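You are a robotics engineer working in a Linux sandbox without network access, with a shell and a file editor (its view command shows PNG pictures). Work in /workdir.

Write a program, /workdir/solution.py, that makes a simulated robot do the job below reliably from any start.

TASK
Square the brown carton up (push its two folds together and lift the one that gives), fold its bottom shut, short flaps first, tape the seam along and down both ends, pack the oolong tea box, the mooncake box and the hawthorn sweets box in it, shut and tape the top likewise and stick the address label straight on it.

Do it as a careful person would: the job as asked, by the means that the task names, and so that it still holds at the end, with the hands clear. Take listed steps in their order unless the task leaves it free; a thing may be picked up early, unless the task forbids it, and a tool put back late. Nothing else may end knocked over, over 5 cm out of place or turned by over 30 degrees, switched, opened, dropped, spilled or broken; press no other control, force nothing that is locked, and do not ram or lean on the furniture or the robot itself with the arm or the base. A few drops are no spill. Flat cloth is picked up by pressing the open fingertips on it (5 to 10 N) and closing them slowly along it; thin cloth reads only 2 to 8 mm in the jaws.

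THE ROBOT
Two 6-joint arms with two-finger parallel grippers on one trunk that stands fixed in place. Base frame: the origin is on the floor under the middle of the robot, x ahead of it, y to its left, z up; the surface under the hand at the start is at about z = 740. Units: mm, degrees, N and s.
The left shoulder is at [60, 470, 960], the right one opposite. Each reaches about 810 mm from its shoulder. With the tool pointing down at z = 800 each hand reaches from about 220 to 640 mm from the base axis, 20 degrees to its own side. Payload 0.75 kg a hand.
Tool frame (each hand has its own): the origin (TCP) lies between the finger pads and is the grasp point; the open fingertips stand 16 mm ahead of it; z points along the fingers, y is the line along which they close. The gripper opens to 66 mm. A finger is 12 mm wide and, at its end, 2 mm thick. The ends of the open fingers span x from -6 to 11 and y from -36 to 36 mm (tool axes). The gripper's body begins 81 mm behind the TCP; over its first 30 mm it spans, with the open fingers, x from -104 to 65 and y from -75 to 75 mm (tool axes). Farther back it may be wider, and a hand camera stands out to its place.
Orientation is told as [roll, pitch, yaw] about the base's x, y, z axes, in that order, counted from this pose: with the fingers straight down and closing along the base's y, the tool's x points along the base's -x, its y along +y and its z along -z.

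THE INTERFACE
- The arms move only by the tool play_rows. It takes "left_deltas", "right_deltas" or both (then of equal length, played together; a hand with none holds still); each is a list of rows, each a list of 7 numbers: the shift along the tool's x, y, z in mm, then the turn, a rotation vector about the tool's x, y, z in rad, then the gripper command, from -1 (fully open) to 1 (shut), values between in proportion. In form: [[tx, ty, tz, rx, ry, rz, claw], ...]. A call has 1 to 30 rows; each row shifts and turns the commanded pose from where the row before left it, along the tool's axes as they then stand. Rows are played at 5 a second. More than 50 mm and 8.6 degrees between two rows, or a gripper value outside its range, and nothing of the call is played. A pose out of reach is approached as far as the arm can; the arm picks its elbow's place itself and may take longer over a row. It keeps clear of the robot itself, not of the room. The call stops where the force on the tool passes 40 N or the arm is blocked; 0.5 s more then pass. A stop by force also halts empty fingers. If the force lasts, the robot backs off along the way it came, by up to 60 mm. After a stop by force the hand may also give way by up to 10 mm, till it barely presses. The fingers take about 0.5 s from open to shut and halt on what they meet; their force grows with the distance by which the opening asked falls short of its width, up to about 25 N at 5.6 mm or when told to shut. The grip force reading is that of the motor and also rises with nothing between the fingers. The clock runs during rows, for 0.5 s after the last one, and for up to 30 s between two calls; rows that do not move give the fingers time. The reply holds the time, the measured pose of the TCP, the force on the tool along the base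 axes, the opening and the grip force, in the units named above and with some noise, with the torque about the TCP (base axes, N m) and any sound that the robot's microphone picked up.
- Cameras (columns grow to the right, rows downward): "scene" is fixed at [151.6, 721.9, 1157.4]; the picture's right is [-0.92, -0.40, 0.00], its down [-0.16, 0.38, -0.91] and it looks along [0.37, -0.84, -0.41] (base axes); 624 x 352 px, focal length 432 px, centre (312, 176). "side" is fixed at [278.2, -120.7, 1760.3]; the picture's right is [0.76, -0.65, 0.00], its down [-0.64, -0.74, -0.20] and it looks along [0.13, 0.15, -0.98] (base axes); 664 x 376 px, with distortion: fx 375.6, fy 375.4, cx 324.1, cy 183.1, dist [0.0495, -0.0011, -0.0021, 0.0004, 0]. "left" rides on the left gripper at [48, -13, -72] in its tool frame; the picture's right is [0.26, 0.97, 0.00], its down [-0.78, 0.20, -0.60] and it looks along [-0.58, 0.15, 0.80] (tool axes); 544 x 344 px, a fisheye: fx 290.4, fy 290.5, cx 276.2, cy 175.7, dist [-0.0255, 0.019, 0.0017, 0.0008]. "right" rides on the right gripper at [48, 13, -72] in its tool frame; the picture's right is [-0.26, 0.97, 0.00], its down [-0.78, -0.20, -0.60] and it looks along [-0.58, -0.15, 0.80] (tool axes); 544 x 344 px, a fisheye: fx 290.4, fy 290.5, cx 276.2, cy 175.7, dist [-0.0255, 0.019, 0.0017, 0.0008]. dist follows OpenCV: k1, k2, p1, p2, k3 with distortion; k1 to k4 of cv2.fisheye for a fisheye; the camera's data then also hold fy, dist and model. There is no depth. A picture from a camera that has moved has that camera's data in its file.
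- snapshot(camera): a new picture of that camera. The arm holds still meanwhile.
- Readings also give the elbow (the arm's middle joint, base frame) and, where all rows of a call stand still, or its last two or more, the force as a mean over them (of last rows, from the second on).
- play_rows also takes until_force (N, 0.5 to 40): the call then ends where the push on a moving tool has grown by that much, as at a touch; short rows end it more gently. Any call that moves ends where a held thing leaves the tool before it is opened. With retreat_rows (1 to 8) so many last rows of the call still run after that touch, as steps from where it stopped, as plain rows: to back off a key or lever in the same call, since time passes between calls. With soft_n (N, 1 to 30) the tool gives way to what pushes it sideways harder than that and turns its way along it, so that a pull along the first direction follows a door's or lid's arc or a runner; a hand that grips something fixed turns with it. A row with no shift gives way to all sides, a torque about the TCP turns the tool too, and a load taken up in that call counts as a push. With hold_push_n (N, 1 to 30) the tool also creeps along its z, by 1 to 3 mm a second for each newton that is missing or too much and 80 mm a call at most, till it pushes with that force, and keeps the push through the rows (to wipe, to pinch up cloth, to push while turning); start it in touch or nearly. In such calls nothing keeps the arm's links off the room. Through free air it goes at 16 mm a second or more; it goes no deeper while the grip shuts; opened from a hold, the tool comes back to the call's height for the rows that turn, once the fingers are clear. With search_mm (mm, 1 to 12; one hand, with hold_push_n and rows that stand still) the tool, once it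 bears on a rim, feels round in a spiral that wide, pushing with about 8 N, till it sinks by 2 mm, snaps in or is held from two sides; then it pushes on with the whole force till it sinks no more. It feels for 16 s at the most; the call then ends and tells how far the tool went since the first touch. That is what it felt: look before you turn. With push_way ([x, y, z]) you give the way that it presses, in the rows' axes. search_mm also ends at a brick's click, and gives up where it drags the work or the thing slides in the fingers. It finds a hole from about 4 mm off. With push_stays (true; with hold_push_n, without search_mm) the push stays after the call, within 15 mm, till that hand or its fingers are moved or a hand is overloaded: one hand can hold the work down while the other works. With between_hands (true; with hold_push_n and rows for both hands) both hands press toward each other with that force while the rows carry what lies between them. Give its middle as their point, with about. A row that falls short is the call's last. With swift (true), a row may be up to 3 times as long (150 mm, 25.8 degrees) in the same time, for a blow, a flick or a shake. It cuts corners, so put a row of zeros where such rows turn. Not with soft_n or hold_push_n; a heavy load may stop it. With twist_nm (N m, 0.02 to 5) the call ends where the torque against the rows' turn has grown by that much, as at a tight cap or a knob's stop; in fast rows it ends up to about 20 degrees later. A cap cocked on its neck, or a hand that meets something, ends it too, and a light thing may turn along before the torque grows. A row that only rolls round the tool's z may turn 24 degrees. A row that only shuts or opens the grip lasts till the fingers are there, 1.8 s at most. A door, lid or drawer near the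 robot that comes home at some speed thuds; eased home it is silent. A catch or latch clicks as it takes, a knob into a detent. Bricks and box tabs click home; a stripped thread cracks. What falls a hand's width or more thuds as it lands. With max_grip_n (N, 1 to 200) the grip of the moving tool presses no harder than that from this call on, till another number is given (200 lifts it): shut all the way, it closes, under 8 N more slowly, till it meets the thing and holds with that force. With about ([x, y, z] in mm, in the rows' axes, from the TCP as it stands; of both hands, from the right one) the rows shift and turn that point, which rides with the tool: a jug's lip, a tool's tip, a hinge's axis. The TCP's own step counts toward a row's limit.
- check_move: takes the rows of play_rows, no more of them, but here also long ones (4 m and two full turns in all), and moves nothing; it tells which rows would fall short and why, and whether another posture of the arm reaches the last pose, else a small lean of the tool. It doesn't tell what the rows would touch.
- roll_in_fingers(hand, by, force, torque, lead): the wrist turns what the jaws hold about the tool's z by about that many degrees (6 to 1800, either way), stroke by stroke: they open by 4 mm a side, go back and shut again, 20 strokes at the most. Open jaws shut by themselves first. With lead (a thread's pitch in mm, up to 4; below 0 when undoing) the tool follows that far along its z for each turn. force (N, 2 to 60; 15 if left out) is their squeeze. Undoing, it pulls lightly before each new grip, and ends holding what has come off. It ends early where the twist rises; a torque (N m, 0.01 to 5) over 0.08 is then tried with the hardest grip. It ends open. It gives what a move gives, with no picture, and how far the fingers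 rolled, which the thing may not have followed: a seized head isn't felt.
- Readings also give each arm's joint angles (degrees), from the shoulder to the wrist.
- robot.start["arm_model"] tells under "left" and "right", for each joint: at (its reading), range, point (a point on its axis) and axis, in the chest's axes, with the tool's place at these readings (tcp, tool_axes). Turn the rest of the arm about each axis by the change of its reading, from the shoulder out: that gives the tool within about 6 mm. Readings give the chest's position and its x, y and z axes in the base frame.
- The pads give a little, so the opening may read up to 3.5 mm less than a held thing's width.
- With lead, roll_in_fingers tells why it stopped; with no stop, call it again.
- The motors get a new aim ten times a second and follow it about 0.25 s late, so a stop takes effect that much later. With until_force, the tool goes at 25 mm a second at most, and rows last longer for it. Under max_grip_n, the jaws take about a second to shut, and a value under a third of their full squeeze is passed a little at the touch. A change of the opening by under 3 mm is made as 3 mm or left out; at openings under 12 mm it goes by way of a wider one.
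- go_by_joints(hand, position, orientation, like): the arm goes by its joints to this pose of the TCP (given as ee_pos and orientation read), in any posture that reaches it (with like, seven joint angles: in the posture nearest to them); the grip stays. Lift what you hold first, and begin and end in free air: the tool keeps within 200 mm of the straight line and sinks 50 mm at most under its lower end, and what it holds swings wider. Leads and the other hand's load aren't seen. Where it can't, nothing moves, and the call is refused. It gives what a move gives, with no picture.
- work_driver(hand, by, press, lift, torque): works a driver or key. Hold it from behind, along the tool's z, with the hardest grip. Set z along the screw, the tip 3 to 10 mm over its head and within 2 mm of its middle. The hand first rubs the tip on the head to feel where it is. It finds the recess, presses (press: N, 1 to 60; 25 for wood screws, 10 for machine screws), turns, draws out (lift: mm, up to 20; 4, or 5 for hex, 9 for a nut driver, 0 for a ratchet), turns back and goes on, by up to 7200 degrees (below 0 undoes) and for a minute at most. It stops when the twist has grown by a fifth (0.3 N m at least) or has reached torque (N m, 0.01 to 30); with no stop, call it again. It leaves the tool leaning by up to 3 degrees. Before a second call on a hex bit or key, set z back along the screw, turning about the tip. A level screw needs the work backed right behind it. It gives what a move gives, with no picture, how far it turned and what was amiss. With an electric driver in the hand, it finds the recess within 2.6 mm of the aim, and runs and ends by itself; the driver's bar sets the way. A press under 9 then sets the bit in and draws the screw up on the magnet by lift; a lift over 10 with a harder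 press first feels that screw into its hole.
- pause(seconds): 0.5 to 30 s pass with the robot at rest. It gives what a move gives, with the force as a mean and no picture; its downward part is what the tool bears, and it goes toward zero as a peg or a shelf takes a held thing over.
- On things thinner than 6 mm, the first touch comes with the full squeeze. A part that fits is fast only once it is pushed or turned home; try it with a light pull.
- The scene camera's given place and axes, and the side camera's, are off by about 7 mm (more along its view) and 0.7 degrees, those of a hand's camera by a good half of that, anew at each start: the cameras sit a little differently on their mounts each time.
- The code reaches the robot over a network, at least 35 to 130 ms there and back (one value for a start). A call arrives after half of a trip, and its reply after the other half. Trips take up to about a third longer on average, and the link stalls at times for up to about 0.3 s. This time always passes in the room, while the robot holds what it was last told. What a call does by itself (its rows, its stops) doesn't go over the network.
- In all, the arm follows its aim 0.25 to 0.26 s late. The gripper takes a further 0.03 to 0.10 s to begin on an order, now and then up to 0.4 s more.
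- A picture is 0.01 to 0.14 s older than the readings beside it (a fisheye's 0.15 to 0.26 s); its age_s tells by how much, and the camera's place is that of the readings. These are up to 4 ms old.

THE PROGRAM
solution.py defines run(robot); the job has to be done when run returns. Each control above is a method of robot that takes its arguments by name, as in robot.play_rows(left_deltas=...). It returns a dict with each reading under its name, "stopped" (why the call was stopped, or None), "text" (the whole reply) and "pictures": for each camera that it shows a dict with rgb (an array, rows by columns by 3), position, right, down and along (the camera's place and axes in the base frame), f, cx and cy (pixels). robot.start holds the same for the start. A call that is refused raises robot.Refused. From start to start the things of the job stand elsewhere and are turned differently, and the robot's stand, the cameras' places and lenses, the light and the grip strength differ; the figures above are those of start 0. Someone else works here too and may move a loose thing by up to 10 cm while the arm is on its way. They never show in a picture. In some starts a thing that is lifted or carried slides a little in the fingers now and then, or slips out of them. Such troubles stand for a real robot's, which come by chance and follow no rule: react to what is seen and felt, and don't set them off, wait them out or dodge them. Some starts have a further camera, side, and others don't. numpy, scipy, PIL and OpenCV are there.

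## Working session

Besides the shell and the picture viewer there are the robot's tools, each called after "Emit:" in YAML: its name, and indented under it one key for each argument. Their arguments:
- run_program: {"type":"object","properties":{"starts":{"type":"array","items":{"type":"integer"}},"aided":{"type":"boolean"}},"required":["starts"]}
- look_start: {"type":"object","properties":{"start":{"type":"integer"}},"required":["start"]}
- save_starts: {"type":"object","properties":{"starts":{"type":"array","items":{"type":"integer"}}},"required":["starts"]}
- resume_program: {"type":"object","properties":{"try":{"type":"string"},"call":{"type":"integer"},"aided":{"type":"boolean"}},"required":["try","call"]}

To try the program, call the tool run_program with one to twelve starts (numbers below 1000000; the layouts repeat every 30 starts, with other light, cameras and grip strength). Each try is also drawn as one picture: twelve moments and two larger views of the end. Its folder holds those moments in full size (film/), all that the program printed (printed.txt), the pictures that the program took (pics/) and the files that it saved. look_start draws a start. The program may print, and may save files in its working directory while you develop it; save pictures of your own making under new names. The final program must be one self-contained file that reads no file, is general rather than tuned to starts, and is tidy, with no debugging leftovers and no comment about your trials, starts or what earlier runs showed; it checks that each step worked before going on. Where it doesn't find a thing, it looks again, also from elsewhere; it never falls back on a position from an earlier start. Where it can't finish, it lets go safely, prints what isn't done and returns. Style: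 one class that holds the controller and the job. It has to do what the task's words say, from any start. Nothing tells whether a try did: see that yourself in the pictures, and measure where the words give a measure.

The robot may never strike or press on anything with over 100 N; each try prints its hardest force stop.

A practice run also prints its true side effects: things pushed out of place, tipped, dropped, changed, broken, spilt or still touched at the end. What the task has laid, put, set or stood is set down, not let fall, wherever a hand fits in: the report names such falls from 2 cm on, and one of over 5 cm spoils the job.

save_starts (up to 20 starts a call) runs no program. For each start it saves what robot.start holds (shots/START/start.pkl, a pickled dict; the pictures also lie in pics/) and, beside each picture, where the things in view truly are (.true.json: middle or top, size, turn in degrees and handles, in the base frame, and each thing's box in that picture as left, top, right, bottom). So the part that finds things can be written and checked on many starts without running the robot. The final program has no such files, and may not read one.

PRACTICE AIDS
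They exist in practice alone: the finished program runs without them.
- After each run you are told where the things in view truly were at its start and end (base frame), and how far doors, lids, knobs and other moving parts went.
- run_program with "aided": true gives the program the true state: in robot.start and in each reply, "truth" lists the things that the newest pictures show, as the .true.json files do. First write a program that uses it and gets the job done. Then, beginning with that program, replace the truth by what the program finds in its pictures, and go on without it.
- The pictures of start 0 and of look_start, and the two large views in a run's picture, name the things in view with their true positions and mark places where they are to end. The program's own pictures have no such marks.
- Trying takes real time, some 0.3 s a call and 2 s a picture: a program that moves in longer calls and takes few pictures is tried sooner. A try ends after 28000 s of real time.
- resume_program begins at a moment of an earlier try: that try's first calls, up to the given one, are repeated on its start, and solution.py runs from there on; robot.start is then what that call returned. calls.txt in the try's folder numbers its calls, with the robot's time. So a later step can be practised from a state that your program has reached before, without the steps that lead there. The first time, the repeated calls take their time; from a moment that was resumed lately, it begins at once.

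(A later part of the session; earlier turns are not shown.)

```bash
cd /workdir; cat dev/src/30_core.py dev/src/60_tape.py
```

```text
# ----------------------------------------------------------------------------------- the job

FINGERTIPS = vec(0, 0, 16)
FAST, BRISK, SLOW, CREEP = 200, 120, 70, 40  # mm/s
# Pairs of waypoints for looking: at the carton, at each hand's side of the table, and from elsewhere.
REST, OVERVIEW, *ELSEWHERE = (
    {hand: viewing(hand, vec(x, y * SIDE[hand], z), vec(at_x, at_y * SIDE[hand], at_z), UP) for hand in HANDS}
    for x, y, z, at_x, at_y, at_z in [(300, 320, 1110, 390, 0, 820), (290, 320, 1140, 440, 310, 740),
                                      (460, 240, 1150, 420, 60, 780), (260, 170, 1150, 420, 120, 780),
                                      (420, 460, 1150, 440, 250, 760), (270, 330, 1120, 330, 440, 740)])
HOVER = 110
BOX_GRIP, GUN_WEIGHT, TOP_PRESS, SQUEEZE = 10, 5, 10, 14
TAPE_DROP, HOLD_AT, ON_END = 66, 64, 103 + ROLLER_RADIUS
PACKING_TILT, PACKING_ROLL = 4, 9
SHELF_FRONT, SHELF_HEIGHT = 192, 95
PARKING = {LEFT: vec(420, 300), RIGHT: vec(380, -330)}
SQUARING_POSE = vec(420, 45, -90)
STANDING_POSE = vec(370, 70, 80)
WORK_POSE = vec(352, 45, 46)
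ROLLING_POSE = vec(393, -8, 11)
PACKING_POSE = {LEFT: vec(370, 50, 60), RIGHT: vec(365, -35, 55)}
GUN_LANDING = vec(410, 410, 10, *ON_PLATE)
LABEL_ASIDE = -12
ROLLING_POSTURE = vec(68, 5, 140, 45, -27, -30)
LABEL_POSTURE = vec(-40, 20, 120, 0, -55, -90)
# Where the hand cameras look at the flat carton from (y to the hand's own side), and their roll.
SURVEY = {LEFT: [(350, 450, 1090, 120), (470, 480, 1000, 30), (300, 230, 1040, 30),
                 (260, 290, 1060, -50), (540, 240, 1060, -80), (350, 420, 1050, -130)],
          RIGHT: [(300, 470, 1090, 80), (530, 320, 970, 60), (270, 220, 1110, 70),
                  (300, 130, 1050, -90), (510, 90, 1080, -90), (320, 440, 1100, -110)]}


class Packer:
    """The controller of both arms, and the job."""

    def __init__(self, robot):
        self.robot = robot
        self.reading = robot.start
        self.fixed_cameras = [name for name in robot.start['pictures'] if name not in HANDS]
        self.table_tone = {}
        self.mount_error = {name: np.zeros(6) for name in robot.start['pictures']}
        self.joint_error = {hand: np.zeros(6) for hand in HANDS}
        self.goal = {hand: aim(claw=OPEN) for hand in HANDS}
        self.command, self.slack, self.trim = {}, {}, {}
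        self.contact = {hand: FINGERTIPS for hand in HANDS}
        self.adrift = set()
        self.table_top = self.furniture = self.gun_home = None
        self.things, self.packed = {}, {}
        self.level = self.gun_grip = self.held_box = self.stop_reason = None
        self.attempt = self.rips = self.bad_strips = self.tape_aside = 0
        for hand in HANDS:
            self.stay(hand)

    # ------------------------------------------------------------------------------- moving

    def read_joints(self, hand):
        axes = Rotation.from_euler('xyz', self.reading[hand + '_orientation'], degrees=True).as_matrix()
        near = np.delete(self.reading[hand + '_joint angles'], 2) * JOINT_SENSE[hand]
        return inverse(hand, vec(*self.reading[hand + '_ee_pos']), axes @ TOOL_DOWN, near)

    def joints(self, hand):
        return self.read_joints(hand) + self.joint_error[hand]

    def pose(self, hand):
        return forward(hand, self.joints(hand))

    def lag(self, hand):
        """How far the hand is from where it was sent."""
        return self.pose(hand)[0] - self.goal[hand]['place']

    def width(self, hand):
        return self.reading[hand + '_width']

    def stay(self, hand):
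        """Takes the place where the hand has come to rest as its goal."""
        self.goal[hand] = {**self.goal[hand], **aim(*self.pose(hand), push=NO_PUSH), 'q': self.joints(hand)}
        self.command[hand] = forward(hand, self.read_joints(hand))
        self.slack[hand], self.trim[hand] = np.zeros(6), np.zeros(6)
        self.adrift.add(hand)

    def row_to(self, hand, goal):
        """The row that leads to a goal, allowing for the joints' errors, friction and softness."""
        q = goal['q']
        self.slack[hand] = np.clip(self.slack[hand] + 3 * (q - self.goal[hand]['q']), -JOINT_FRICTION, JOINT_FRICTION)
        torque = jacobian(hand, q, self.contact[hand]) @ goal['push']
        if hand == LEFT and self.gun_grip is not None:
            torque += jacobian(hand, q, self.gun_grip[0]) @ UP * GUN_WEIGHT
        bend = torque / JOINT_STIFFNESS - sag(hand, q)
        place, axes = forward(hand, q - self.joint_error[hand] + self.slack[hand] + self.trim[hand] + bend)
        old_place, old_axes = self.command[hand]
        step = np.r_[(place - old_place) @ old_axes, turn_of(old_axes.T @ axes)]
        step /= max(1, norm(step[:3]) / 49, norm(step[3:]) / 8.4)
        self.goal[hand], self.command[hand] = goal, (old_place + old_axes @ step[:3], old_axes @ turn(step[3:]))
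        return [*step[:3].tolist(), *np.radians(step[3:]).tolist(), float(goal['claw'])]

    def move(self, paths, speed=BRISK, rest=0, **options):
        """Plays {hand: waypoints} in straight lines, then rest still rows. False if it was stopped."""
        goals = {hand: [self.goal[hand]] for hand in paths}
        for waypoints in zip(*paths.values()):
            legs = {hand: (goals[hand][-1], {**goals[hand][-1], **point}) for hand, point in zip(paths, waypoints)}
            count = int(np.ceil(max(max(norm(b['place'] - a['place']) * 5 / min(speed, 170),
                                        norm(turn_of(b['axes'] @ a['axes'].T)) / min(7, speed / 16),
                                        norm(b['push'] - a['push']) / 3, 1) for a, b in legs.values())))
            for hand, (a, b) in legs.items():
                swing = turn_of(b['axes'] @ a['axes'].T)
                for part in np.arange(1, count + 1) / count:
                    place, push = (a[key] + part * (b[key] - a[key]) for key in ('place', 'push'))
                    axes = turn(swing, part) @ a['axes']
                    q = inverse(hand, place, axes, goals[hand][-1]['q'])
                    if joint_margin(q) < 0:
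                        raise RuntimeError(f'the {hand} hand does not reach {place.round()}')
                    goals[hand].append({**aim(place, axes, b['claw'], push), 'q': q})
        goals = {hand: path[1:] + path[-1:] * rest for hand, path in goals.items()}
        for first in range(0, len(next(iter(goals.values()))), 30):
            rows = {hand + '_deltas': [self.row_to(hand, goal) for goal in path[first:first + 30]]
                    for hand, path in goals.items()}
            self.reading = self.robot.play_rows(**rows, **options)
            self.rips += len(re.findall(r'\brip\b', self.reading['text']))
            if self.reading['stopped'] or 'out of reach' in self.reading['text']:
                self.take_stop(paths)
                return False
        return True

    def take_stop(self, moving):
        """A stop leaves both hands where they are. One that was only holding something down presses again."""
        reason = self.reading['stopped'] or 'out of reach'
        holding = {hand: [goal] for hand, goal in self.goal.items()
                   if hand not in moving and hand + ' hand' not in reason and goal['push'].any()}
        for hand in HANDS:
            self.stay(hand)
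        if holding:
            self.move(holding, CREEP)
        self.stop_reason = reason

    def go(self, paths, speed=BRISK, rest=0, **options):
        """As move, on a way where nothing ought to stop the hands."""
        if not self.move(paths, speed, rest, **options):
            raise RuntimeError(f'the arm was stopped ({self.stop_reason})')

    def shifted(self, hand, shift, **changes):
        return aim(self.goal[hand]['place'] + shift, **changes)

    def settle(self, *hands, within=1.2):
        """Trims the commands till hands in free air are at their goals."""
        for _ in range(3):
            off = [hand for hand in hands if norm(self.lag(hand)) > within]
            if not off:
                return
            for hand in off:
                error = np.clip(self.goal[hand]['q'] - self.joints(hand), -1.5, 1.5)
                self.trim[hand] = self.trim[hand] + error
                self.slack[hand] = np.where(np.abs(error) > .07, np.sign(error) * JOINT_FRICTION, self.slack[hand])
            self.go({hand: [aim()] for hand in off}, rest=1)

    def bear(self, pushes, depth=25):
        """Creeps hands on till they exert these forces: {hand: force}. False if they sink past a depth."""
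        def sunk(since):
            return max((self.pose(hand)[0] - since[hand]) @ unit(push) for hand, push in pushes.items())

        start = {hand: self.pose(hand)[0] for hand in pushes}
        while sunk(start) < depth:
            before = {hand: self.pose(hand)[0] for hand in pushes}
            self.move({hand: [self.shifted(hand, unit(push) * (self.lag(hand) @ unit(push)), push=push)]
                       for hand, push in pushes.items()}, CREEP, rest=1)
            if sunk(before) < .7:
                return True
        return False

    def by_joints(self, hand, q):
        """Lets the robot take a hand to a posture, which also makes its command known exactly."""
        read = q - self.joint_error[hand]
        place, axes = forward(hand, read)
        angles = Rotation.from_matrix(axes @ TOOL_DOWN).as_euler('xyz', degrees=True)
        self.reading = self.robot.go_by_joints(hand=hand, position=place.tolist(), orientation=angles.tolist(),
                                               like=np.insert(read * JOINT_SENSE[hand], 2, 0).tolist())
        if self.reading['stopped']:
            self.take_stop((hand,))
            raise RuntimeError(f'the arm was stopped ({self.stop_reason})')
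        self.stay(hand)
        self.goal[hand].update(aim(*forward(hand, q)), q=q)
        self.command[hand] = place, axes
        self.adrift.discard(hand)

    def travel(self, targets, rest=0):
        """Swings hands by their joints from one pose in free air to another: {hand: waypoint}."""
        ends = {}
        for hand, target in targets.items():
            ends[hand] = inverse(hand, target['place'], target['axes'])
            if self.goal[hand]['q'][4] < 0:
                self.by_joints(hand, ends[hand])
            elif hand in self.adrift or norm(self.lag(hand)) > 15:
                self.by_joints(hand, self.goal[hand]['q'])
            self.trim[hand] = np.zeros(6)
        for count in itertools.count(1):
            paths = {hand: [forward(hand, q) for q in np.linspace(self.goal[hand]['q'], end, count + 1)]
                     for hand, end in ends.items()}
            if all(norm(b[0] - a[0]) < 34 and np.trace(a[1].T @ b[1]) > 1 + 2 * cos(7)
                   for path in paths.values() for a, b in zip(path, path[1:])):
                break
        self.go({hand: [{**targets[hand], **aim(*pose)} for pose in path[1:]] for hand, path in paths.items()},
                FAST, rest)

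    def retire(self, *hands):
        """Takes hands from free air to their resting places, where they look at the carton."""
        self.travel({hand: {**REST[hand], 'claw': OPEN, 'push': NO_PUSH} for hand in hands}, rest=2)

    def wait(self, seconds):
        self.reading = self.robot.pause(seconds=seconds)

    # ------------------------------------------------------------------------------- seeing

    def look(self, *cameras):
        """New views from these cameras."""
        views = []
        for name in cameras:
            view = dict(self.robot.snapshot(camera=name)['pictures'][name], camera=name)
            view['told'] = vec(*view['position']), np.column_stack([view['right'], view['down'], view['along']])
            if name in HANDS:
                view['q'] = self.read_joints(name)
                place, axes = forward(name, view['q'])
                view['told'] = (view['told'][0] - place) @ axes, axes.T @ view['told'][1]
            self.place_camera(view)
            self.table_tone[name] = sort_colours(view, self.table_tone.get(name))
            views.append(view)
        return views

    def place_camera(self, view):
        """Puts a view's camera where the calibration says that it truly is."""
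        name = view['camera']
        error = self.mount_error[name]
        view['eye'], view['axes'] = view['told'][0] + error[3:], turn(error[:3]) @ view['told'][1]
        if name in HANDS:
            place, axes = forward(name, view['q'] + self.joint_error[name])
            view['eye'], view['axes'] = place + axes @ view['eye'], axes @ view['axes']

    def find_flat(self, views):
        """The flat carton. The slots between its upper flaps tell its ends apart."""
        pose, score = search([(FLAT, share(views, 8, CARTON_COLOURS))], range(0, 180, 4))
        if score < .5:
            return None
        pose, _ = fit(lambda v: placed(FLAT, v), pose, (20, 20, 8), views, CARTON_COLOURS)
        darkness = []
        for end in (-1, 1):
            strip = placed(corners(np.arange(10, 51, 2) * end, np.r_[-110:-60:5, 65:115:5], (9,)), pose)
            dips = []
            for view in views:
                pixels = project(view, strip)
                light = lookup(view['light'][..., 0], pixels, np.nan, order=1).reshape(21, 2, -1).mean(2)
                card = np.isin(lookup(view['colour'], pixels, DARK), CARTON_COLOURS).reshape(21, 2, -1).mean((0, 2))
                dips += list((1 - light.min(0) / np.median(light, 0))[card > .75])
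            darkness.append(np.nanmean([0, *dips]))
        if darkness[1] > darkness[0]:
            pose[2] += 180
        pose, support = fit(lambda v: placed(FLAT, v), pose, (20, 20, 8), views, CARTON_COLOURS, (5, 3))
        return (FLAT, vec(*pose[:2], wrap(pose[2] + 90) - 90)) if support > .2 else None

    def look_from(self, post, hands=HANDS):
        """Takes hands from free air to a post, open, and returns views from them and the fixed cameras."""
        self.travel({hand: {**post[hand], 'claw': OPEN, 'push': NO_PUSH} for hand in hands}, rest=2)
        return self.look(*hands, *self.fixed_cameras)

    def insist(self, finder, name, hands=HANDS):
        """What a finder makes of new views. If it finds nothing, the hands look from elsewhere."""
        for post in [REST, OVERVIEW][::1 if name == 'carton' else -1] + ELSEWHERE:
            found = finder(self.look_from(post, hands))
            if found is not None:
                return found
        raise RuntimeError(f'the {name} is not to be seen')

    def calibrate(self):
        """Finds the errors of the joints and the cameras from views of the flat carton.

        Returns the views.
        """
        for _ in range(3):
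            _, rough = self.insist(self.find_flat, 'carton')
            target = vec(np.clip(rough[0], 370, 480), np.clip(rough[1], 30, 170), TABLE)
            views = []
            for stations in zip(*SURVEY.values()):
                targets = {}
                for hand, (x, y, z, roll) in zip(SURVEY, stations):
                    eye = vec(x, y * SIDE[hand], z)
< truncated lines 283-339 >
...pose[:3] = seen
        self.go({LEFT: [self.gun_grasp(pose, 0, 45, hold)]}, rest=1)
        self.settle(LEFT)
        if not self.move({LEFT: [self.gun_grasp(pose, hold=hold)]}, CREEP, rest=1) or self.lag(LEFT)[2] > 6:
            return False
        self.settle(LEFT)
        self.move({LEFT: [aim(claw=SHUT)]}, rest=5, max_grip_n=12)
        return self.holds(LEFT, HANDLE_WIDTH, 7)

    def take_gun(self):
        """Takes the gun by its handle with the left hand, and raises it till it stands on its roller.

        The grip is light till the handle has risen, so that the gun comes to hang more in line with the fingers.
        """
        for _ in range(9):
            self.find_again('gun', (LEFT,))
            pose = self.things['gun'][1]
            lie = tuple(pose[3:])
            if lie in (ON_BACK, ON_BELLY):
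                side = np.sign(-lie[0])
                self.drag({LEFT: [placed(vec(20, 60 * side, 85), pose), placed(vec(20, -35 * side, 85), pose)]}, 1)
                continue
            hold = GUN_TAIL if lie == PLATE_UP else GUN_HOLD
            relief = self.relief('gun') * (norm(pose[:2] - self.gun_home[:2]) > 40)
            if not all(self.is_clear(LEFT, self.gun_grasp(pose, droop, lift, hold), 46, relief)
                       for droop, lift in ((0, 8), (0, 130), (GUN_DROOP, 0))):
                self.draw('gun', lying_gun(vec(30, 0, 0), lie) + 25 * UP, LEFT, GUN_LANDING, 90, 9)
                continue
            if self.grip_handle(hold):
                if lie == PLATE_UP:
                    self.turn_gun_over()
                    continue
                self.move({LEFT: [{**self.gun_grasp(pose, droop), 'push': 3 * UP}
                                  for droop in np.linspace(0, GUN_DROOP, 5)[1:]]}, SLOW, rest=1)
                self.move({LEFT: [aim()]}, rest=3, max_grip_n=200)
                self.hold_gun()
                if self.holds(LEFT, HANDLE_WIDTH, 7) and self.move({LEFT: [self.carrying(pose)]}):
                    return
            self.contact[LEFT], self.gun_grip = FINGERTIPS, None
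            self.move({LEFT: [aim(claw=opening(46), push=NO_PUSH), aim(), self.shifted(LEFT, 60 * UP)]}, SLOW)
        raise RuntimeError('the tape gun cannot be taken')

    def carrying(self, pose):
        """The waypoint that has the gun hanging a little over a pose, and drawn back if that is far out."""
        hanging = self.gun_grasp(pose, GUN_DROOP, 50)
        outward = (hanging['place'] - SHOULDER[LEFT]) * (1, 1, 0)
        return aim(hanging['place'] - unit(outward) * max(0, norm(outward) - 425), hanging['axes'], push=NO_PUSH)

    def turn_gun_over(self):
        """Lifts the gun by the end of its handle till it hangs, and lays it down on its plate.

        A nod of the hand swings it through the light grip, to the other side of the fingers.
        """
        goal, angle = self.goal[LEFT], self.things['gun'][1][2]
        hanging = vec(400, 400, TABLE + 325)
        self.go({LEFT: [aim((goal['place'] + hanging) / 2 + 40 * heading(angle)), aim(hanging)]}, SLOW)
        nods = (aim(hanging, turn(heading(angle - 90), nod) @ goal['axes']) for nod in (45, 35, 25))
        self.go({LEFT: [next((nod for nod in nods if reaches(LEFT, nod)), aim()), aim(axes=goal['axes'])]}, SLOW)
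        arc = [self.gun_grasp(GUN_LANDING, droop, hold=GUN_TAIL) for droop in np.linspace(90, 1, 10)]
        self.travel({LEFT: self.gun_grasp(GUN_LANDING, 90, 40, GUN_TAIL)}, rest=3)
        self.go({LEFT: arc}, SLOW)
        self.release(LEFT, HANDLE_WIDTH + 13, HOVER)

    def gun_aim(self, roller, axes, push=NO_PUSH):
        """The waypoint that has the roller's middle at a place and the gun along these axes."""
        tool = axes @ self.gun_grip[1].T
        return aim(roller - tool @ self.contact[LEFT], tool, push=push)

    def upright_gun(self, x, y):
        """The waypoint on the way to and from the carton, where the gun hangs straight down."""
        return self.gun_aim(vec(x, y, TABLE + 140), turn(UP, 75) @ gun_axes(0))

    def roller(self):
        """Where the roller is: along the seam from its middle, to the left of it, and over it."""
        pose = self.things['carton'][1]
        place, axes = self.pose(LEFT)
        return (place + axes @ self.contact[LEFT] - placed(UP * (self.level + ON_BOTTOM), pose)) @ turn(UP, pose[2])

    def rolling(self, along, height, lean, aside=0, forward=0, down=0):
        """The waypoint that has the roller's middle at a place by the seam, and pushes it along the seam and down.

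        Under load the gun swings to the left in the fingers, most of all on the far end.
        """
        pose = self.things['carton'][1]
        body = turn(UP, pose[2])
        aside += self.tape_aside + np.interp(along, (-110, -86, 92, 110), (-4, -11, -12, -17))
        roller = placed(vec(along, aside, self.level + ON_BOTTOM + height), pose)
        return self.gun_aim(roller, body @ gun_axes(lean), body @ vec(forward, 0, -down))

    def tape_runs(self, *strokes):
        """Plays strokes of the gun, each a list of waypoints. Whether the tape was heard coming off its roll."""
        rips = self.rips
        for stroke in strokes:
            self.go({LEFT: stroke}, CREEP, rest=1)
        return self.rips > rips

    def tape_near_end(self, width):
        """Rolls up the near end, pressing hard enough to prise the fingers apart from this width.

        The tape takes only near the middle, so a silent stroke is repeated to the side.
        """
        for self.tape_aside in (0, -13, 13, -26, 26):
            self.go({LEFT: [self.rolling(-132, -10, -5), self.rolling(-132, -TAPE_DROP, -5)]}, rest=1)
            for force in (13, 16, 19):
                self.go({LEFT: [self.rolling(-ON_END, -TAPE_DROP, -5, forward=force)]}, CREEP, rest=1)
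                if self.width(LEFT) > width + 1.4:
                    break
            if self.tape_runs([self.rolling(-ON_END, -10, -5, forward=force), self.rolling(-ON_END, -6, -5, forward=5)]):
                return
        raise RuntimeError('the tape does not take on the end of the carton')

    def land_roller(self, width):
        """Sets the roller on the near end of the seam, feels how far the gun has slid, and returns the place.

        While the fingers are prised apart from this width, the gun is swung back in them.
        """
        def swung():
            return 12 * np.clip(self.width(LEFT) - width, 0, 2.5)

        for along, height in (-84, 26), (-72, 36), (-60, 46):
            self.go({LEFT: [self.rolling(-ON_END, height, -5, forward=5)]}, CREEP)
            along += swung()
            self.go({LEFT: [self.rolling(along, height, 3), self.rolling(along, -4, 5)]}, CREEP, rest=1)
            if self.lag(LEFT)[2] > 5 and self.roller()[0] - swung() > -95:
                self.hold_gun(np.clip(self.lag(LEFT)[2] - ROLLER_RADIUS - 4, -10, 25))
                self.go({LEFT: [self.rolling(along, ROLLER_RADIUS, 5, down=TOP_PRESS)]}, CREEP)
                return along
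        raise RuntimeError('the roller does not come onto the seam')

    def on_seam(self, along, lift=0):
        return self.rolling(along, ROLLER_RADIUS + lift, 7, down=0 if lift else TOP_PRESS)

    def tape_seam(self, first):
        """Rolls along the seam in stretches. A silent one is repeated to the side."""
        for start, stop in itertools.pairwise(np.linspace(first, 92, 4)):
            back = max(first, start - 25)
            for aside in self.tape_aside + vec(-12, 12, -24, 24, 0):
                runs = self.tape_runs([self.on_seam(stop)])
                if self.lag(LEFT)[2] < -12:
                    raise RuntimeError('the roller has left the carton')
                if runs:
                    break
                self.go({LEFT: [self.on_seam(stop, 10)]}, CREEP)
                self.tape_aside = aside
                self.go({LEFT: [self.on_seam(back, 10), self.on_seam(back, 1), self.on_seam(back)]}, CREEP)
            else:
                raise RuntimeError('the tape does not take on the seam')

    def tape_far_end(self):
        """Tips the gun over the far edge, rolls down the end and tears the tape off.

        After a silent stroke a short strip is laid over that edge, further to the side.
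        """
        for again, aside in enumerate(np.roll((0, -13, 13), -self.bad_strips)):
            if again:
                self.go({LEFT: [self.rolling(120, 40, 12), self.on_seam(55, 25)]})
                self.go({LEFT: [self.on_seam(55, 1), self.on_seam(55), self.on_seam(92)]}, CREEP)
            self.go({LEFT: [self.rolling(96, 18, 12), self.rolling(108, 18, 45), self.rolling(122, 10, 72, aside)]}, SLOW)
            runs = self.tape_runs([self.rolling(120, -4, 78, aside),
                                   *(self.rolling(ON_END, height, 80, aside, -10) for height in (-4, -56))])
            self.go({LEFT: [self.rolling(135, 8 - TAPE_DROP, 60), self.rolling(205, 30 - TAPE_DROP, 40)]}, SLOW)
            self.go({LEFT: [self.rolling(190, 40, 25)]})
            if runs:
                return

    def lay_tape(self):
        """Lays one strip over the carton, while the right hand keeps it from being dragged along."""
        width, self.tape_aside = self.width(LEFT), 0
        self.travel({LEFT: self.upright_gun(350, 270)})
        self.travel({LEFT: self.rolling(-50, 35, 0, 130)})
        self.go({LEFT: [self.rolling(-132, 30, 0, 70), self.rolling(-132, 0, -3, 30)]})
        self.tape_near_end(width)
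        first = self.land_roller(width)
        self.go({RIGHT: [self.astride(HOLD_AT, 0, 15), self.beside(HOLD_AT, 0, 15), self.beside(0, 0, 15)]})
        self.go({RIGHT: [self.beside(0, 0), self.beside(0, 15)]}, CREEP)
        self.tape_seam(first)
        self.go({RIGHT: [self.beside(0, 0, 15), self.beside(-55, 0, 15), self.astride(-70, 0, 15)]})
        self.go({RIGHT: [self.astride(-70, 0), self.astride(-70, 15)]}, CREEP)
        self.tape_far_end()
        self.bad_strips += 1
        self.go({RIGHT: [self.astride(-70, 0, 90)]})

    def lift_gun_off(self):
        """Takes the gun from wherever it is at the carton to the left of it."""
        along, aside, height = self.roller()
        if abs(along) < 220 and aside < 110:
            out, up = np.sign(along) * 20 * (height < 5), max(0, 35 - height)
            shifts = (out, 0, 0), (out, 0, up), (out, 70 - aside, up), (max(out, -50 - along), 130 - aside, up)
            body = turn(UP, self.things['carton'][1][2])
            self.move({LEFT: [aim(self.pose(LEFT)[0] + body @ shift, push=NO_PUSH) for shift in shifts]}, SLOW)

    def beside(self, along, force, lift=0):
        """The waypoint of the right hand beside the gun's way, where it keeps the tape from dragging the carton."""
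        pose = self.things['carton'][1]
        axes = facing(pose[2] + np.interp(along, (0, HOLD_AT), (75, 42)), 45)
        return tip_aim(placed(vec(along, -61, self.level + ON_BOTTOM + lift), pose), axes, opening(30), -force * UP, 1)

    def return_gun(self):
        """Lays the gun down where it lay, roller first."""
        self.travel({LEFT: self.upright_gun(420, 320)})
        self.travel({LEFT: self.carrying(self.gun_home)})
        self.go({LEFT: [self.gun_grasp(self.gun_home, GUN_DROOP, 35)]}, rest=1)
        self.contact[LEFT], self.gun_grip = FINGERTIPS, None
        self.move({LEFT: [{**self.gun_grasp(self.gun_home, GUN_DROOP), 'push': 3 * UP}]}, CREEP)
        self.move({LEFT: [{**self.gun_grasp(self.gun_home, droop), 'push': UP}
                          for droop in np.linspace(GUN_DROOP, 1, 5)]}, SLOW, max_grip_n=12)
        self.release(LEFT, HANDLE_WIDTH + 13, HOVER)

    def is_gun_home(self):
        self.find_again('gun')
        off = self.things['gun'][1] - self.gun_home
        return norm(off[:2]) < 38 and abs(wrap(off[2])) < 20 and not off[3:].any()

    def tidy_gun(self):
        if not self.is_gun_home():
            self.take_gun()
            self.return_gun()

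    def is_taped(self):
        """Whether the seam and 50 mm of each end are more orange than the card beside them."""
        pose = self.things['carton'][1]
        stations = np.r_[-151:-120:15, -80:81:20, 121:152:15]
        runs, asides = np.meshgrid(stations, (-50, -42, -10, 0, 10, 42, 50), indexing='ij')
        heights = self.level + ON_BOTTOM - np.maximum(0, np.abs(runs) - 103)
        points = placed(np.dstack([np.clip(runs, -103, 103), asides, heights]), pose)
        normals = np.where(np.abs(stations)[:, None] > 103, np.outer(np.sign(stations), heading(pose[2])), UP)
        best = np.zeros(len(stations))
        for post in [REST, *ELSEWHERE]:
            for view in self.look_from(post):
                pixels = project(view, points)
                tint = np.log(lookup(view['light'][..., 0] / view['light'][..., 2], pixels, np.nan, order=1))
                sight = view['eye'] - points[:, 3]
                shown = (sight * normals).sum(1) > .15 * norm(sight)
                shown &= np.isin(lookup(view['colour'], pixels, UNSEEN), (CARD, TAPE, YELLOW, DARK)).all(1)
                excess = np.median(tint[:, 2:5], 1) - np.median(tint[:, [0, 1, 5, 6]], 1)
                best = np.fmax(best, np.where(shown, excess, 0))
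            if best.min() > .14:
                return True
        return False

    def shut_flaps(self):
        """Folds whatever flaps stand open, and leaves the right hand holding them down."""
        pose = self.things['carton'][1]
        if max(pose[3], pose[5]) < 25:
            self.place_carton(WORK_POSE)
            for hold in (20, 30, 30, None):
                pose = self.things['carton'][1]
                if min(pose[4], pose[6]) > 75:
                    break
                if hold is None:
                    raise RuntimeError('the short flaps do not stay down')
                self.fold_short_flaps(hold)
                self.find_standing(*((pose[3], far, pose[5], near) for far, near in [(86, 86), (0, 86), (86, 0), (0, 0)]))
        if min(pose[3], pose[5]) > 80:
            self.travel({RIGHT: self.astride(HOLD_AT, 0, 90)})
            self.go({RIGHT: [self.astride(HOLD_AT, 0, 15)]})
            self.go({RIGHT: [self.astride(HOLD_AT, 0), self.astride(HOLD_AT, 15)]}, CREEP)
        else:
            self.fold_long_flaps()
        pose = self.find_standing(FOLDED, (pose[3], 90, 90, 90), (90, 90, pose[5], 90), hands=(LEFT,))
        if min(pose[3:]) < 80:
            raise RuntimeError('a long flap has stayed open')

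    def seal(self):
        """Folds the open end of the standing carton shut and tapes it."""
        self.shut_flaps()
        self.take_gun()
        self.lay_tape()
        self.return_gun()

    def is_sealed(self):
        before = self.things['carton'][1][3:]
        pose = self.find_standing(FOLDED, before, *((angle, 86, angle, 86) for angle in (70, 45, 20, -10, -40)))
        sealed = min(pose[3:]) > 80 and self.is_taped()
        self.bad_strips *= not sealed
        return sealed
```

```bash
cd /workdir; sed -n 278,313p dev/src/30_core.py; sed -n 1,30p dev/src/60_tape.py; cat dev/src/90_job.py; cat dev/src/20_things.py
```

```text
            views = []
            for stations in zip(*SURVEY.values()):
                targets = {}
                for hand, (x, y, z, roll) in zip(SURVEY, stations):
                    eye = vec(x, y * SIDE[hand], z)
                    targets[hand] = viewing(hand, eye, target, turn(unit(target - eye), roll * SIDE[hand]) @ AHEAD)
                self.travel(targets, rest=2)
                views += self.look(*HANDS)
            views += self.look_from(OVERVIEW) + self.look_from(REST)
            if self.adjust(views, [(FLAT, CARTON_COLOURS, rough)], (40, 24, 12, 6, 3, 3)) > .7:
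                return views
        raise RuntimeError('the cameras do not agree with one another')

    def adjust(self, views, marks, reaches):
        """Fits the errors to views of marks (shape, colours, pose). Returns the share of the edges that agrees."""
        names = list(self.mount_error)
        before = dict(self.joint_error)
        shapes, palette, poses = zip(*marks)
        spreads = [vec(1.2, .5, .5, 3, .8, 2)] * 2 + [vec(.5, .5, .5, 3, 3, 3) * (1 if name in HANDS else 2) for name in names]

        def shapes_of(values):
            places, errors = np.split(values, [3 * len(marks)])
            errors = errors.reshape(-1, 6)
            self.joint_error, self.mount_error = dict(zip(HANDS, errors)), dict(zip(names, errors[2:]))
            for view in views:
                self.place_camera(view)
            return [placed(shape, pose) for shape, pose in zip(shapes, places.reshape(-1, 3))]

        guess = np.concatenate([*poses, *self.joint_error.values(), *self.mount_error.values()])
        spread = np.concatenate([(20, 20, 5)] * len(marks) + spreads)
        _, support = fit_together(shapes_of, guess, spread, views, palette, reaches)
        for hand in HANDS:
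            q = self.goal[hand]['q'] + self.joint_error[hand] - before[hand]
            self.goal[hand] = {**self.goal[hand], **aim(*forward(hand, q)), 'q': q}
        return support

    # --------------------------------------------------------------------------------- tape

    def gun_grasp(self, pose, droop=0, lift=0, hold=GUN_HOLD):
        """The waypoint on the handle of the gun that lies at a pose, or that droops onto its roller there."""
        reach = GUN_ROLLER[0] - hold[0]
        shift = vec(reach * (1 - cos(droop)) + 29 * sin(droop), 0, reach * sin(droop) - 29 * (1 - cos(droop)) + lift)
        place = placed(lying_gun(hold, tuple(pose[3:])) + shift, pose)
        roll = inverse(LEFT, place, facing(pose[2] + 180, 0))[5]
        return aim(place, facing(pose[2] + 180 + np.clip(roll, -169, 169) - roll, 0))

    def hold_gun(self, slid=0):
        """Notes the gun's place and axes in the tool frame, when it has slid so far in the fingers."""
        taken = facing(180, 0).T
        seat = taken @ turn(LEFTWARD, GUN_DROOP)
        offset = taken @ (GUN_PIVOT - GUN_HOLD) + seat @ (slid * AHEAD - GUN_PIVOT)
        self.gun_grip, self.contact[LEFT] = (offset, seat), offset + seat @ GUN_ROLLER

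    def grip_handle(self, hold):
        """Looks at the gun from close by and grips its handle lightly. Whether it is between the fingers."""
        shape, pose = self.things['gun']
        red = np.concatenate(gun_parts(tuple(pose[3:]))[0])
        self.travel({LEFT: {**self.gun_grasp(pose, 0, 130, hold), 'claw': opening(46)}}, rest=2)
        seen, support = fit(lambda v: placed(red, v), pose[:3], (5, 10, 4), self.look(LEFT), (RED,))
        if support < .5 or norm(seen - pose[:3]) > 15:
            return False
        pose[:3] = seen
        self.go({LEFT: [self.gun_grasp(pose, 0, 45, hold)]}, rest=1)
        self.settle(LEFT)
        if not self.move({LEFT: [self.gun_grasp(pose, hold=hold)]}, CREEP, rest=1) or self.lag(LEFT)[2] > 6:
            return False
    # -------------------------------------------------------------------------- the whole job

    def back_off(self, hand, loaded):
        """Draws a hand back along its fingers and up, as far as its joints allow."""
        claw = self.goal[hand]['claw']
        self.move({hand: [aim(claw=claw if loaded else min(claw, opening(20)), push=NO_PUSH)]}, rest=2)
        for way, distance in (-self.goal[hand]['axes'][:, 2], 0 if loaded else 50), (UP, 150):
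            goal, free = self.goal[hand], 0
            while free < distance and (goal['place'] + free * way)[2] < TABLE + 400 and joint_margin(
                    inverse(hand, goal['place'] + (free + 10) * way, goal['axes'], goal['q'])) > 1:
                free += 10
            self.move({hand: [self.shifted(hand, free * way)]}, SLOW)

    def withdraw(self):
        """Brings both hands to rest from wherever a step has failed, and sets down what they still hold."""
        for _ in range(3):
            try:
                self.wait(1)
                if self.gun_grip is not None and self.width(LEFT) < 10:
                    self.contact[LEFT], self.gun_grip = FINGERTIPS, None
                if self.held_box and self.width(self.held_box[1][0]) < 10:
                    self.held_box = None
                loaded = LEFT if self.gun_grip is not None else self.held_box and self.held_box[1][0]
                for hand in sorted(HANDS, key=lambda hand: -self.pose(hand)[0][2]):
                    if hand == LEFT and self.gun_grip is not None:
                        self.lift_gun_off()
                    else:
                        self.back_off(hand, hand == loaded)
                self.retire(*(hand for hand in HANDS if hand != loaded))
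                if self.gun_grip is not None:
                    self.return_gun()
                elif self.held_box:
                    self.set_box_down(self.things[self.held_box[0]][1])
                return self.retire(*HANDS)
            except (RuntimeError, self.robot.Refused) as trouble:
                print(f'While withdrawing: {trouble}')

    def steps(self):
        """The job in order: what is to be done, the action, and the check that it has worked."""
        return [('find the things', self.survey, lambda: self.furniture is not None),
                ('square the carton', self.square, self.is_square),
                ('stand it on end', self.stand_up, self.is_standing),
                ('shut and tape the bottom', self.seal, self.is_sealed),
                ('put the tape gun back', self.tidy_gun, self.is_gun_home),
                ('turn the carton over', self.turn_over, self.is_upright),
                ('spread the top flaps', self.spread_flaps, self.is_spread),
                *((f'pack the {name}', partial(self.pack_box, name), partial(self.is_packed, name)) for name in PACKED_AT),
                ('shut and tape the top', self.seal, self.is_sealed),
                ('stick the label on', self.label, self.is_labelled),
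                ('put the tape gun back', self.tidy_gun, self.is_gun_home)]

    def achieve(self, task, action, check):
        """Acts till the check finds the task done. False if it never does."""
        for self.attempt in range(6):
            try:
                action()
            except (RuntimeError, self.robot.Refused) as trouble:
                print(f'Trying to {task}: {trouble}')
                self.withdraw()
            try:
                if check():
                    return True
            except (RuntimeError, self.robot.Refused) as trouble:
                print(f'Checking on the attempt to {task}: {trouble}')
                self.withdraw()
        return False

    def work(self):
        steps = self.steps()
        while steps and self.achieve(*steps[0]):
            steps.pop(0)
        self.withdraw() if steps else self.retire(*HANDS)
        print('Not done: ' + ', '.join(step[0] for step in steps) if steps else 'The job is done.')


def run(robot):
    Packer(robot).work()
# ------------------------------------------------------------------------------------ things

# The flat carton, about its middle. The fold that gives is at +x, the bottom flaps are at -y.
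FLAT = np.concatenate([block((-170, -30), (-47, 47), (0, 8)), block((-166.5, -33.5), (-117, 117), (4, 8)),
                       block((-30, 170), (-51, 51), (0, 12)), block((-26.5, 166.5), (-121, 121), (9, 12)),
                       block((-166.5, 26.5), (-121, 121), (0, 3))])
FLAT_RIM = np.concatenate([corners(np.linspace(-170, 170, 15), (-121, 121), (0,)),
                           corners((-170, 170), np.linspace(-121, 121, 11), (0,))])
FINGER_LANE = block((-215, 260), (-45, 45), (0, 1))
SQUARING_ROOM = np.concatenate([FLAT_RIM, corners((-240, -205), (-25, 0, 25), (0,)),
                                corners((200, 235, 270), (-70, 0, 70), (0,)),
                                corners((300,), (-25, 25), (0,))])
LONG_HINGE, SHORT_HINGE = 51, 47  # from the middle of the walls
ON_FLAPS, ON_BOTTOM = LONG_HINGE + 70, LONG_HINGE + 3  # heights of that middle over the table
PIVOT = 24  # from that middle toward the open end
STRAIGHT, FOLDED = (0, 0, 0, 0), (90, 90, 90, 90)
BOXES = {'mooncake box': (RED, (110, 56, 36)), 'hawthorn sweets box': (YELLOW, (85, 45, 32)),
         'oolong tea box': (GREEN, (105, 54, 40))}
# Where each box goes: along the carton, and how far above its floor. The last lies on the other two.
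PACKED_AT = {'oolong tea box': (30, 0), 'mooncake box': (-30, 0), 'hawthorn sweets box': (0, 40)}
FLOOR = 6
# The tape gun's x runs from the handle toward the roller, and its z away from its side plate.
GUN_HANDLE = block((-153, -27), (-29, -9), (-17, 17))
GUN_HUB, GUN_ROLL = disc(vec(35.5, 8, 25), 37), disc(vec(35.5, 8, 24), 55)
GUN_BULK = np.concatenate([GUN_HANDLE, GUN_ROLL, block((80, 154), (-63, -5), (-29, 29))])
GUN_ROLLER, ROLLER_RADIUS = vec(141.5, -50.5, 0), 10
GUN_HOLD, GUN_TAIL, GUN_PIVOT, HANDLE_WIDTH = vec(-50, -19, -2), vec(-132, -19, 0), vec(-46, -19, -8), 23
GUN_DROOP = 46  # by which it is let swing down in the fingers
# The ways in which it can lie: its roll, its pitch and the height of its middle.
ON_PLATE, PLATE_UP, ON_BACK, ON_BELLY = GUN_LIES = (0, 0, 29), (180, 3, 25), (-90, 22, 49), (90, 6, 45)
# The label's x runs from its free end into the feeder.
LABEL = block((-57, 57), (-38, 38), (74.5, 75))
FEEDER = block((-34, 84), (-60, 60), (0, 75))


def box_shape(size):
    return block((-size[0] / 2, size[0] / 2), (-size[1] / 2, size[1] / 2), (0, size[2]))


def carton_shape(upper, lower, corner=90):
    """The opened carton about its middle, with its long walls along x and its flaps at both ends of z.

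    upper and lower are the flaps' inward angles at the walls toward -y, +x, +y and -x.
    """
    slant = 70 * heading(corner)
    posts = [-100 * AHEAD - slant, 100 * AHEAD - slant, 100 * AHEAD + slant, -100 * AHEAD + slant]
    parts = []
    for i, post in enumerate(posts):
        side = posts[(i + 1) % 4] - post
        hinge = SHORT_HINGE if i % 2 else LONG_HINGE
        panels = [block((0, 3), (0, norm(side)), (-hinge, hinge))]
        for end, angle in (1, upper[i]), (-1, lower[i]):
            flap = block((0, 3), (3.5, norm(side) - 3.5), sorted((0, 70 * end)))
            panels.append(flap @ turn(LEFTWARD, angle * end) + UP * hinge * end)
        parts.append(np.concatenate(panels) @ [np.cross(unit(side), UP), unit(side), UP] + post)
    return np.concatenate(parts)


def lying_carton(corner, far=STRAIGHT):
    """The carton on a long wall, about that wall's middle, with open flaps toward -y."""
    return (carton_shape(STRAIGHT, far, corner) + 70 * heading(corner)) @ turn(AHEAD, 90).T + 3 * UP


def standing_carton(level, upper):
    """The carton on end, with its middle at the level ON_FLAPS or ON_BOTTOM."""
    return carton_shape(upper, STRAIGHT if level == ON_FLAPS else FOLDED) + UP * level


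def pivot_height(rolled):
    """The height of the point by which the carton is squeezed, when rolled so far off its open flaps."""
    return 103 * sin(rolled) + max((ON_FLAPS - PIVOT) * cos(rolled), -(ON_BOTTOM + PIVOT) * cos(rolled))


def rolled_carton(rolled):
    """The carton with its bottom shut, about that point."""
    return (carton_shape(FOLDED, STRAIGHT) + UP * PIVOT) @ turn(LEFTWARD, -rolled).T + UP * pivot_height(rolled)


def lying_gun(points, lie):
    roll, pitch, height = lie
    return points @ (turn(LEFTWARD, -pitch) @ turn(AHEAD, roll)).T + UP * height


def gun_parts(lie):
    """What shows from above of a gun that lies so: its red parts, and its tape."""
    if lie == ON_PLATE:
        red, tape = [GUN_HANDLE, GUN_HUB], [GUN_ROLL]
    elif lie == PLATE_UP:
        red, tape = [np.minimum(GUN_HANDLE, (-42, 99, 99))], [GUN_ROLL[:6, ::-1] * (1, 1, -1)]
    else:
        red, tape = [GUN_HANDLE], [block((-15, 86), (-32, 48), (-24, 24)), block((105, 150), (-55, -45), (-24, 24))]
    return [lying_gun(part, lie) for part in red], [lying_gun(part, lie) for part in tape]


def gun_axes(lean):
    """The axes of the gun on its roller, travelling along x with its handle leaning that way."""
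    return turn(LEFTWARD, lean) @ np.column_stack([-UP, -AHEAD, LEFTWARD])


def hand_points(width):
    """Points on the surface of a hand in the tool frame, with its fingers so far open."""
    fingers = [corners((-6 - .34 * back, 6 + .34 * back), vec(-1, 1) * (width / 2 + 2 + .32 * back), (16 - back,))
               for back in (0, 16, 36, 56, 76)]
    return np.concatenate([*fingers, corners((-22, 22), (-75, -38, 0, 38, 75), (-81, -112)),
                           corners((45, 65), (-30, 0, 30), (-82, -103)),
                           corners((-65, -92, -120), (-30, 30), (-110, -150)),
                           corners((-35, 35), (-35, 35), (-150, -195, -235))])
```

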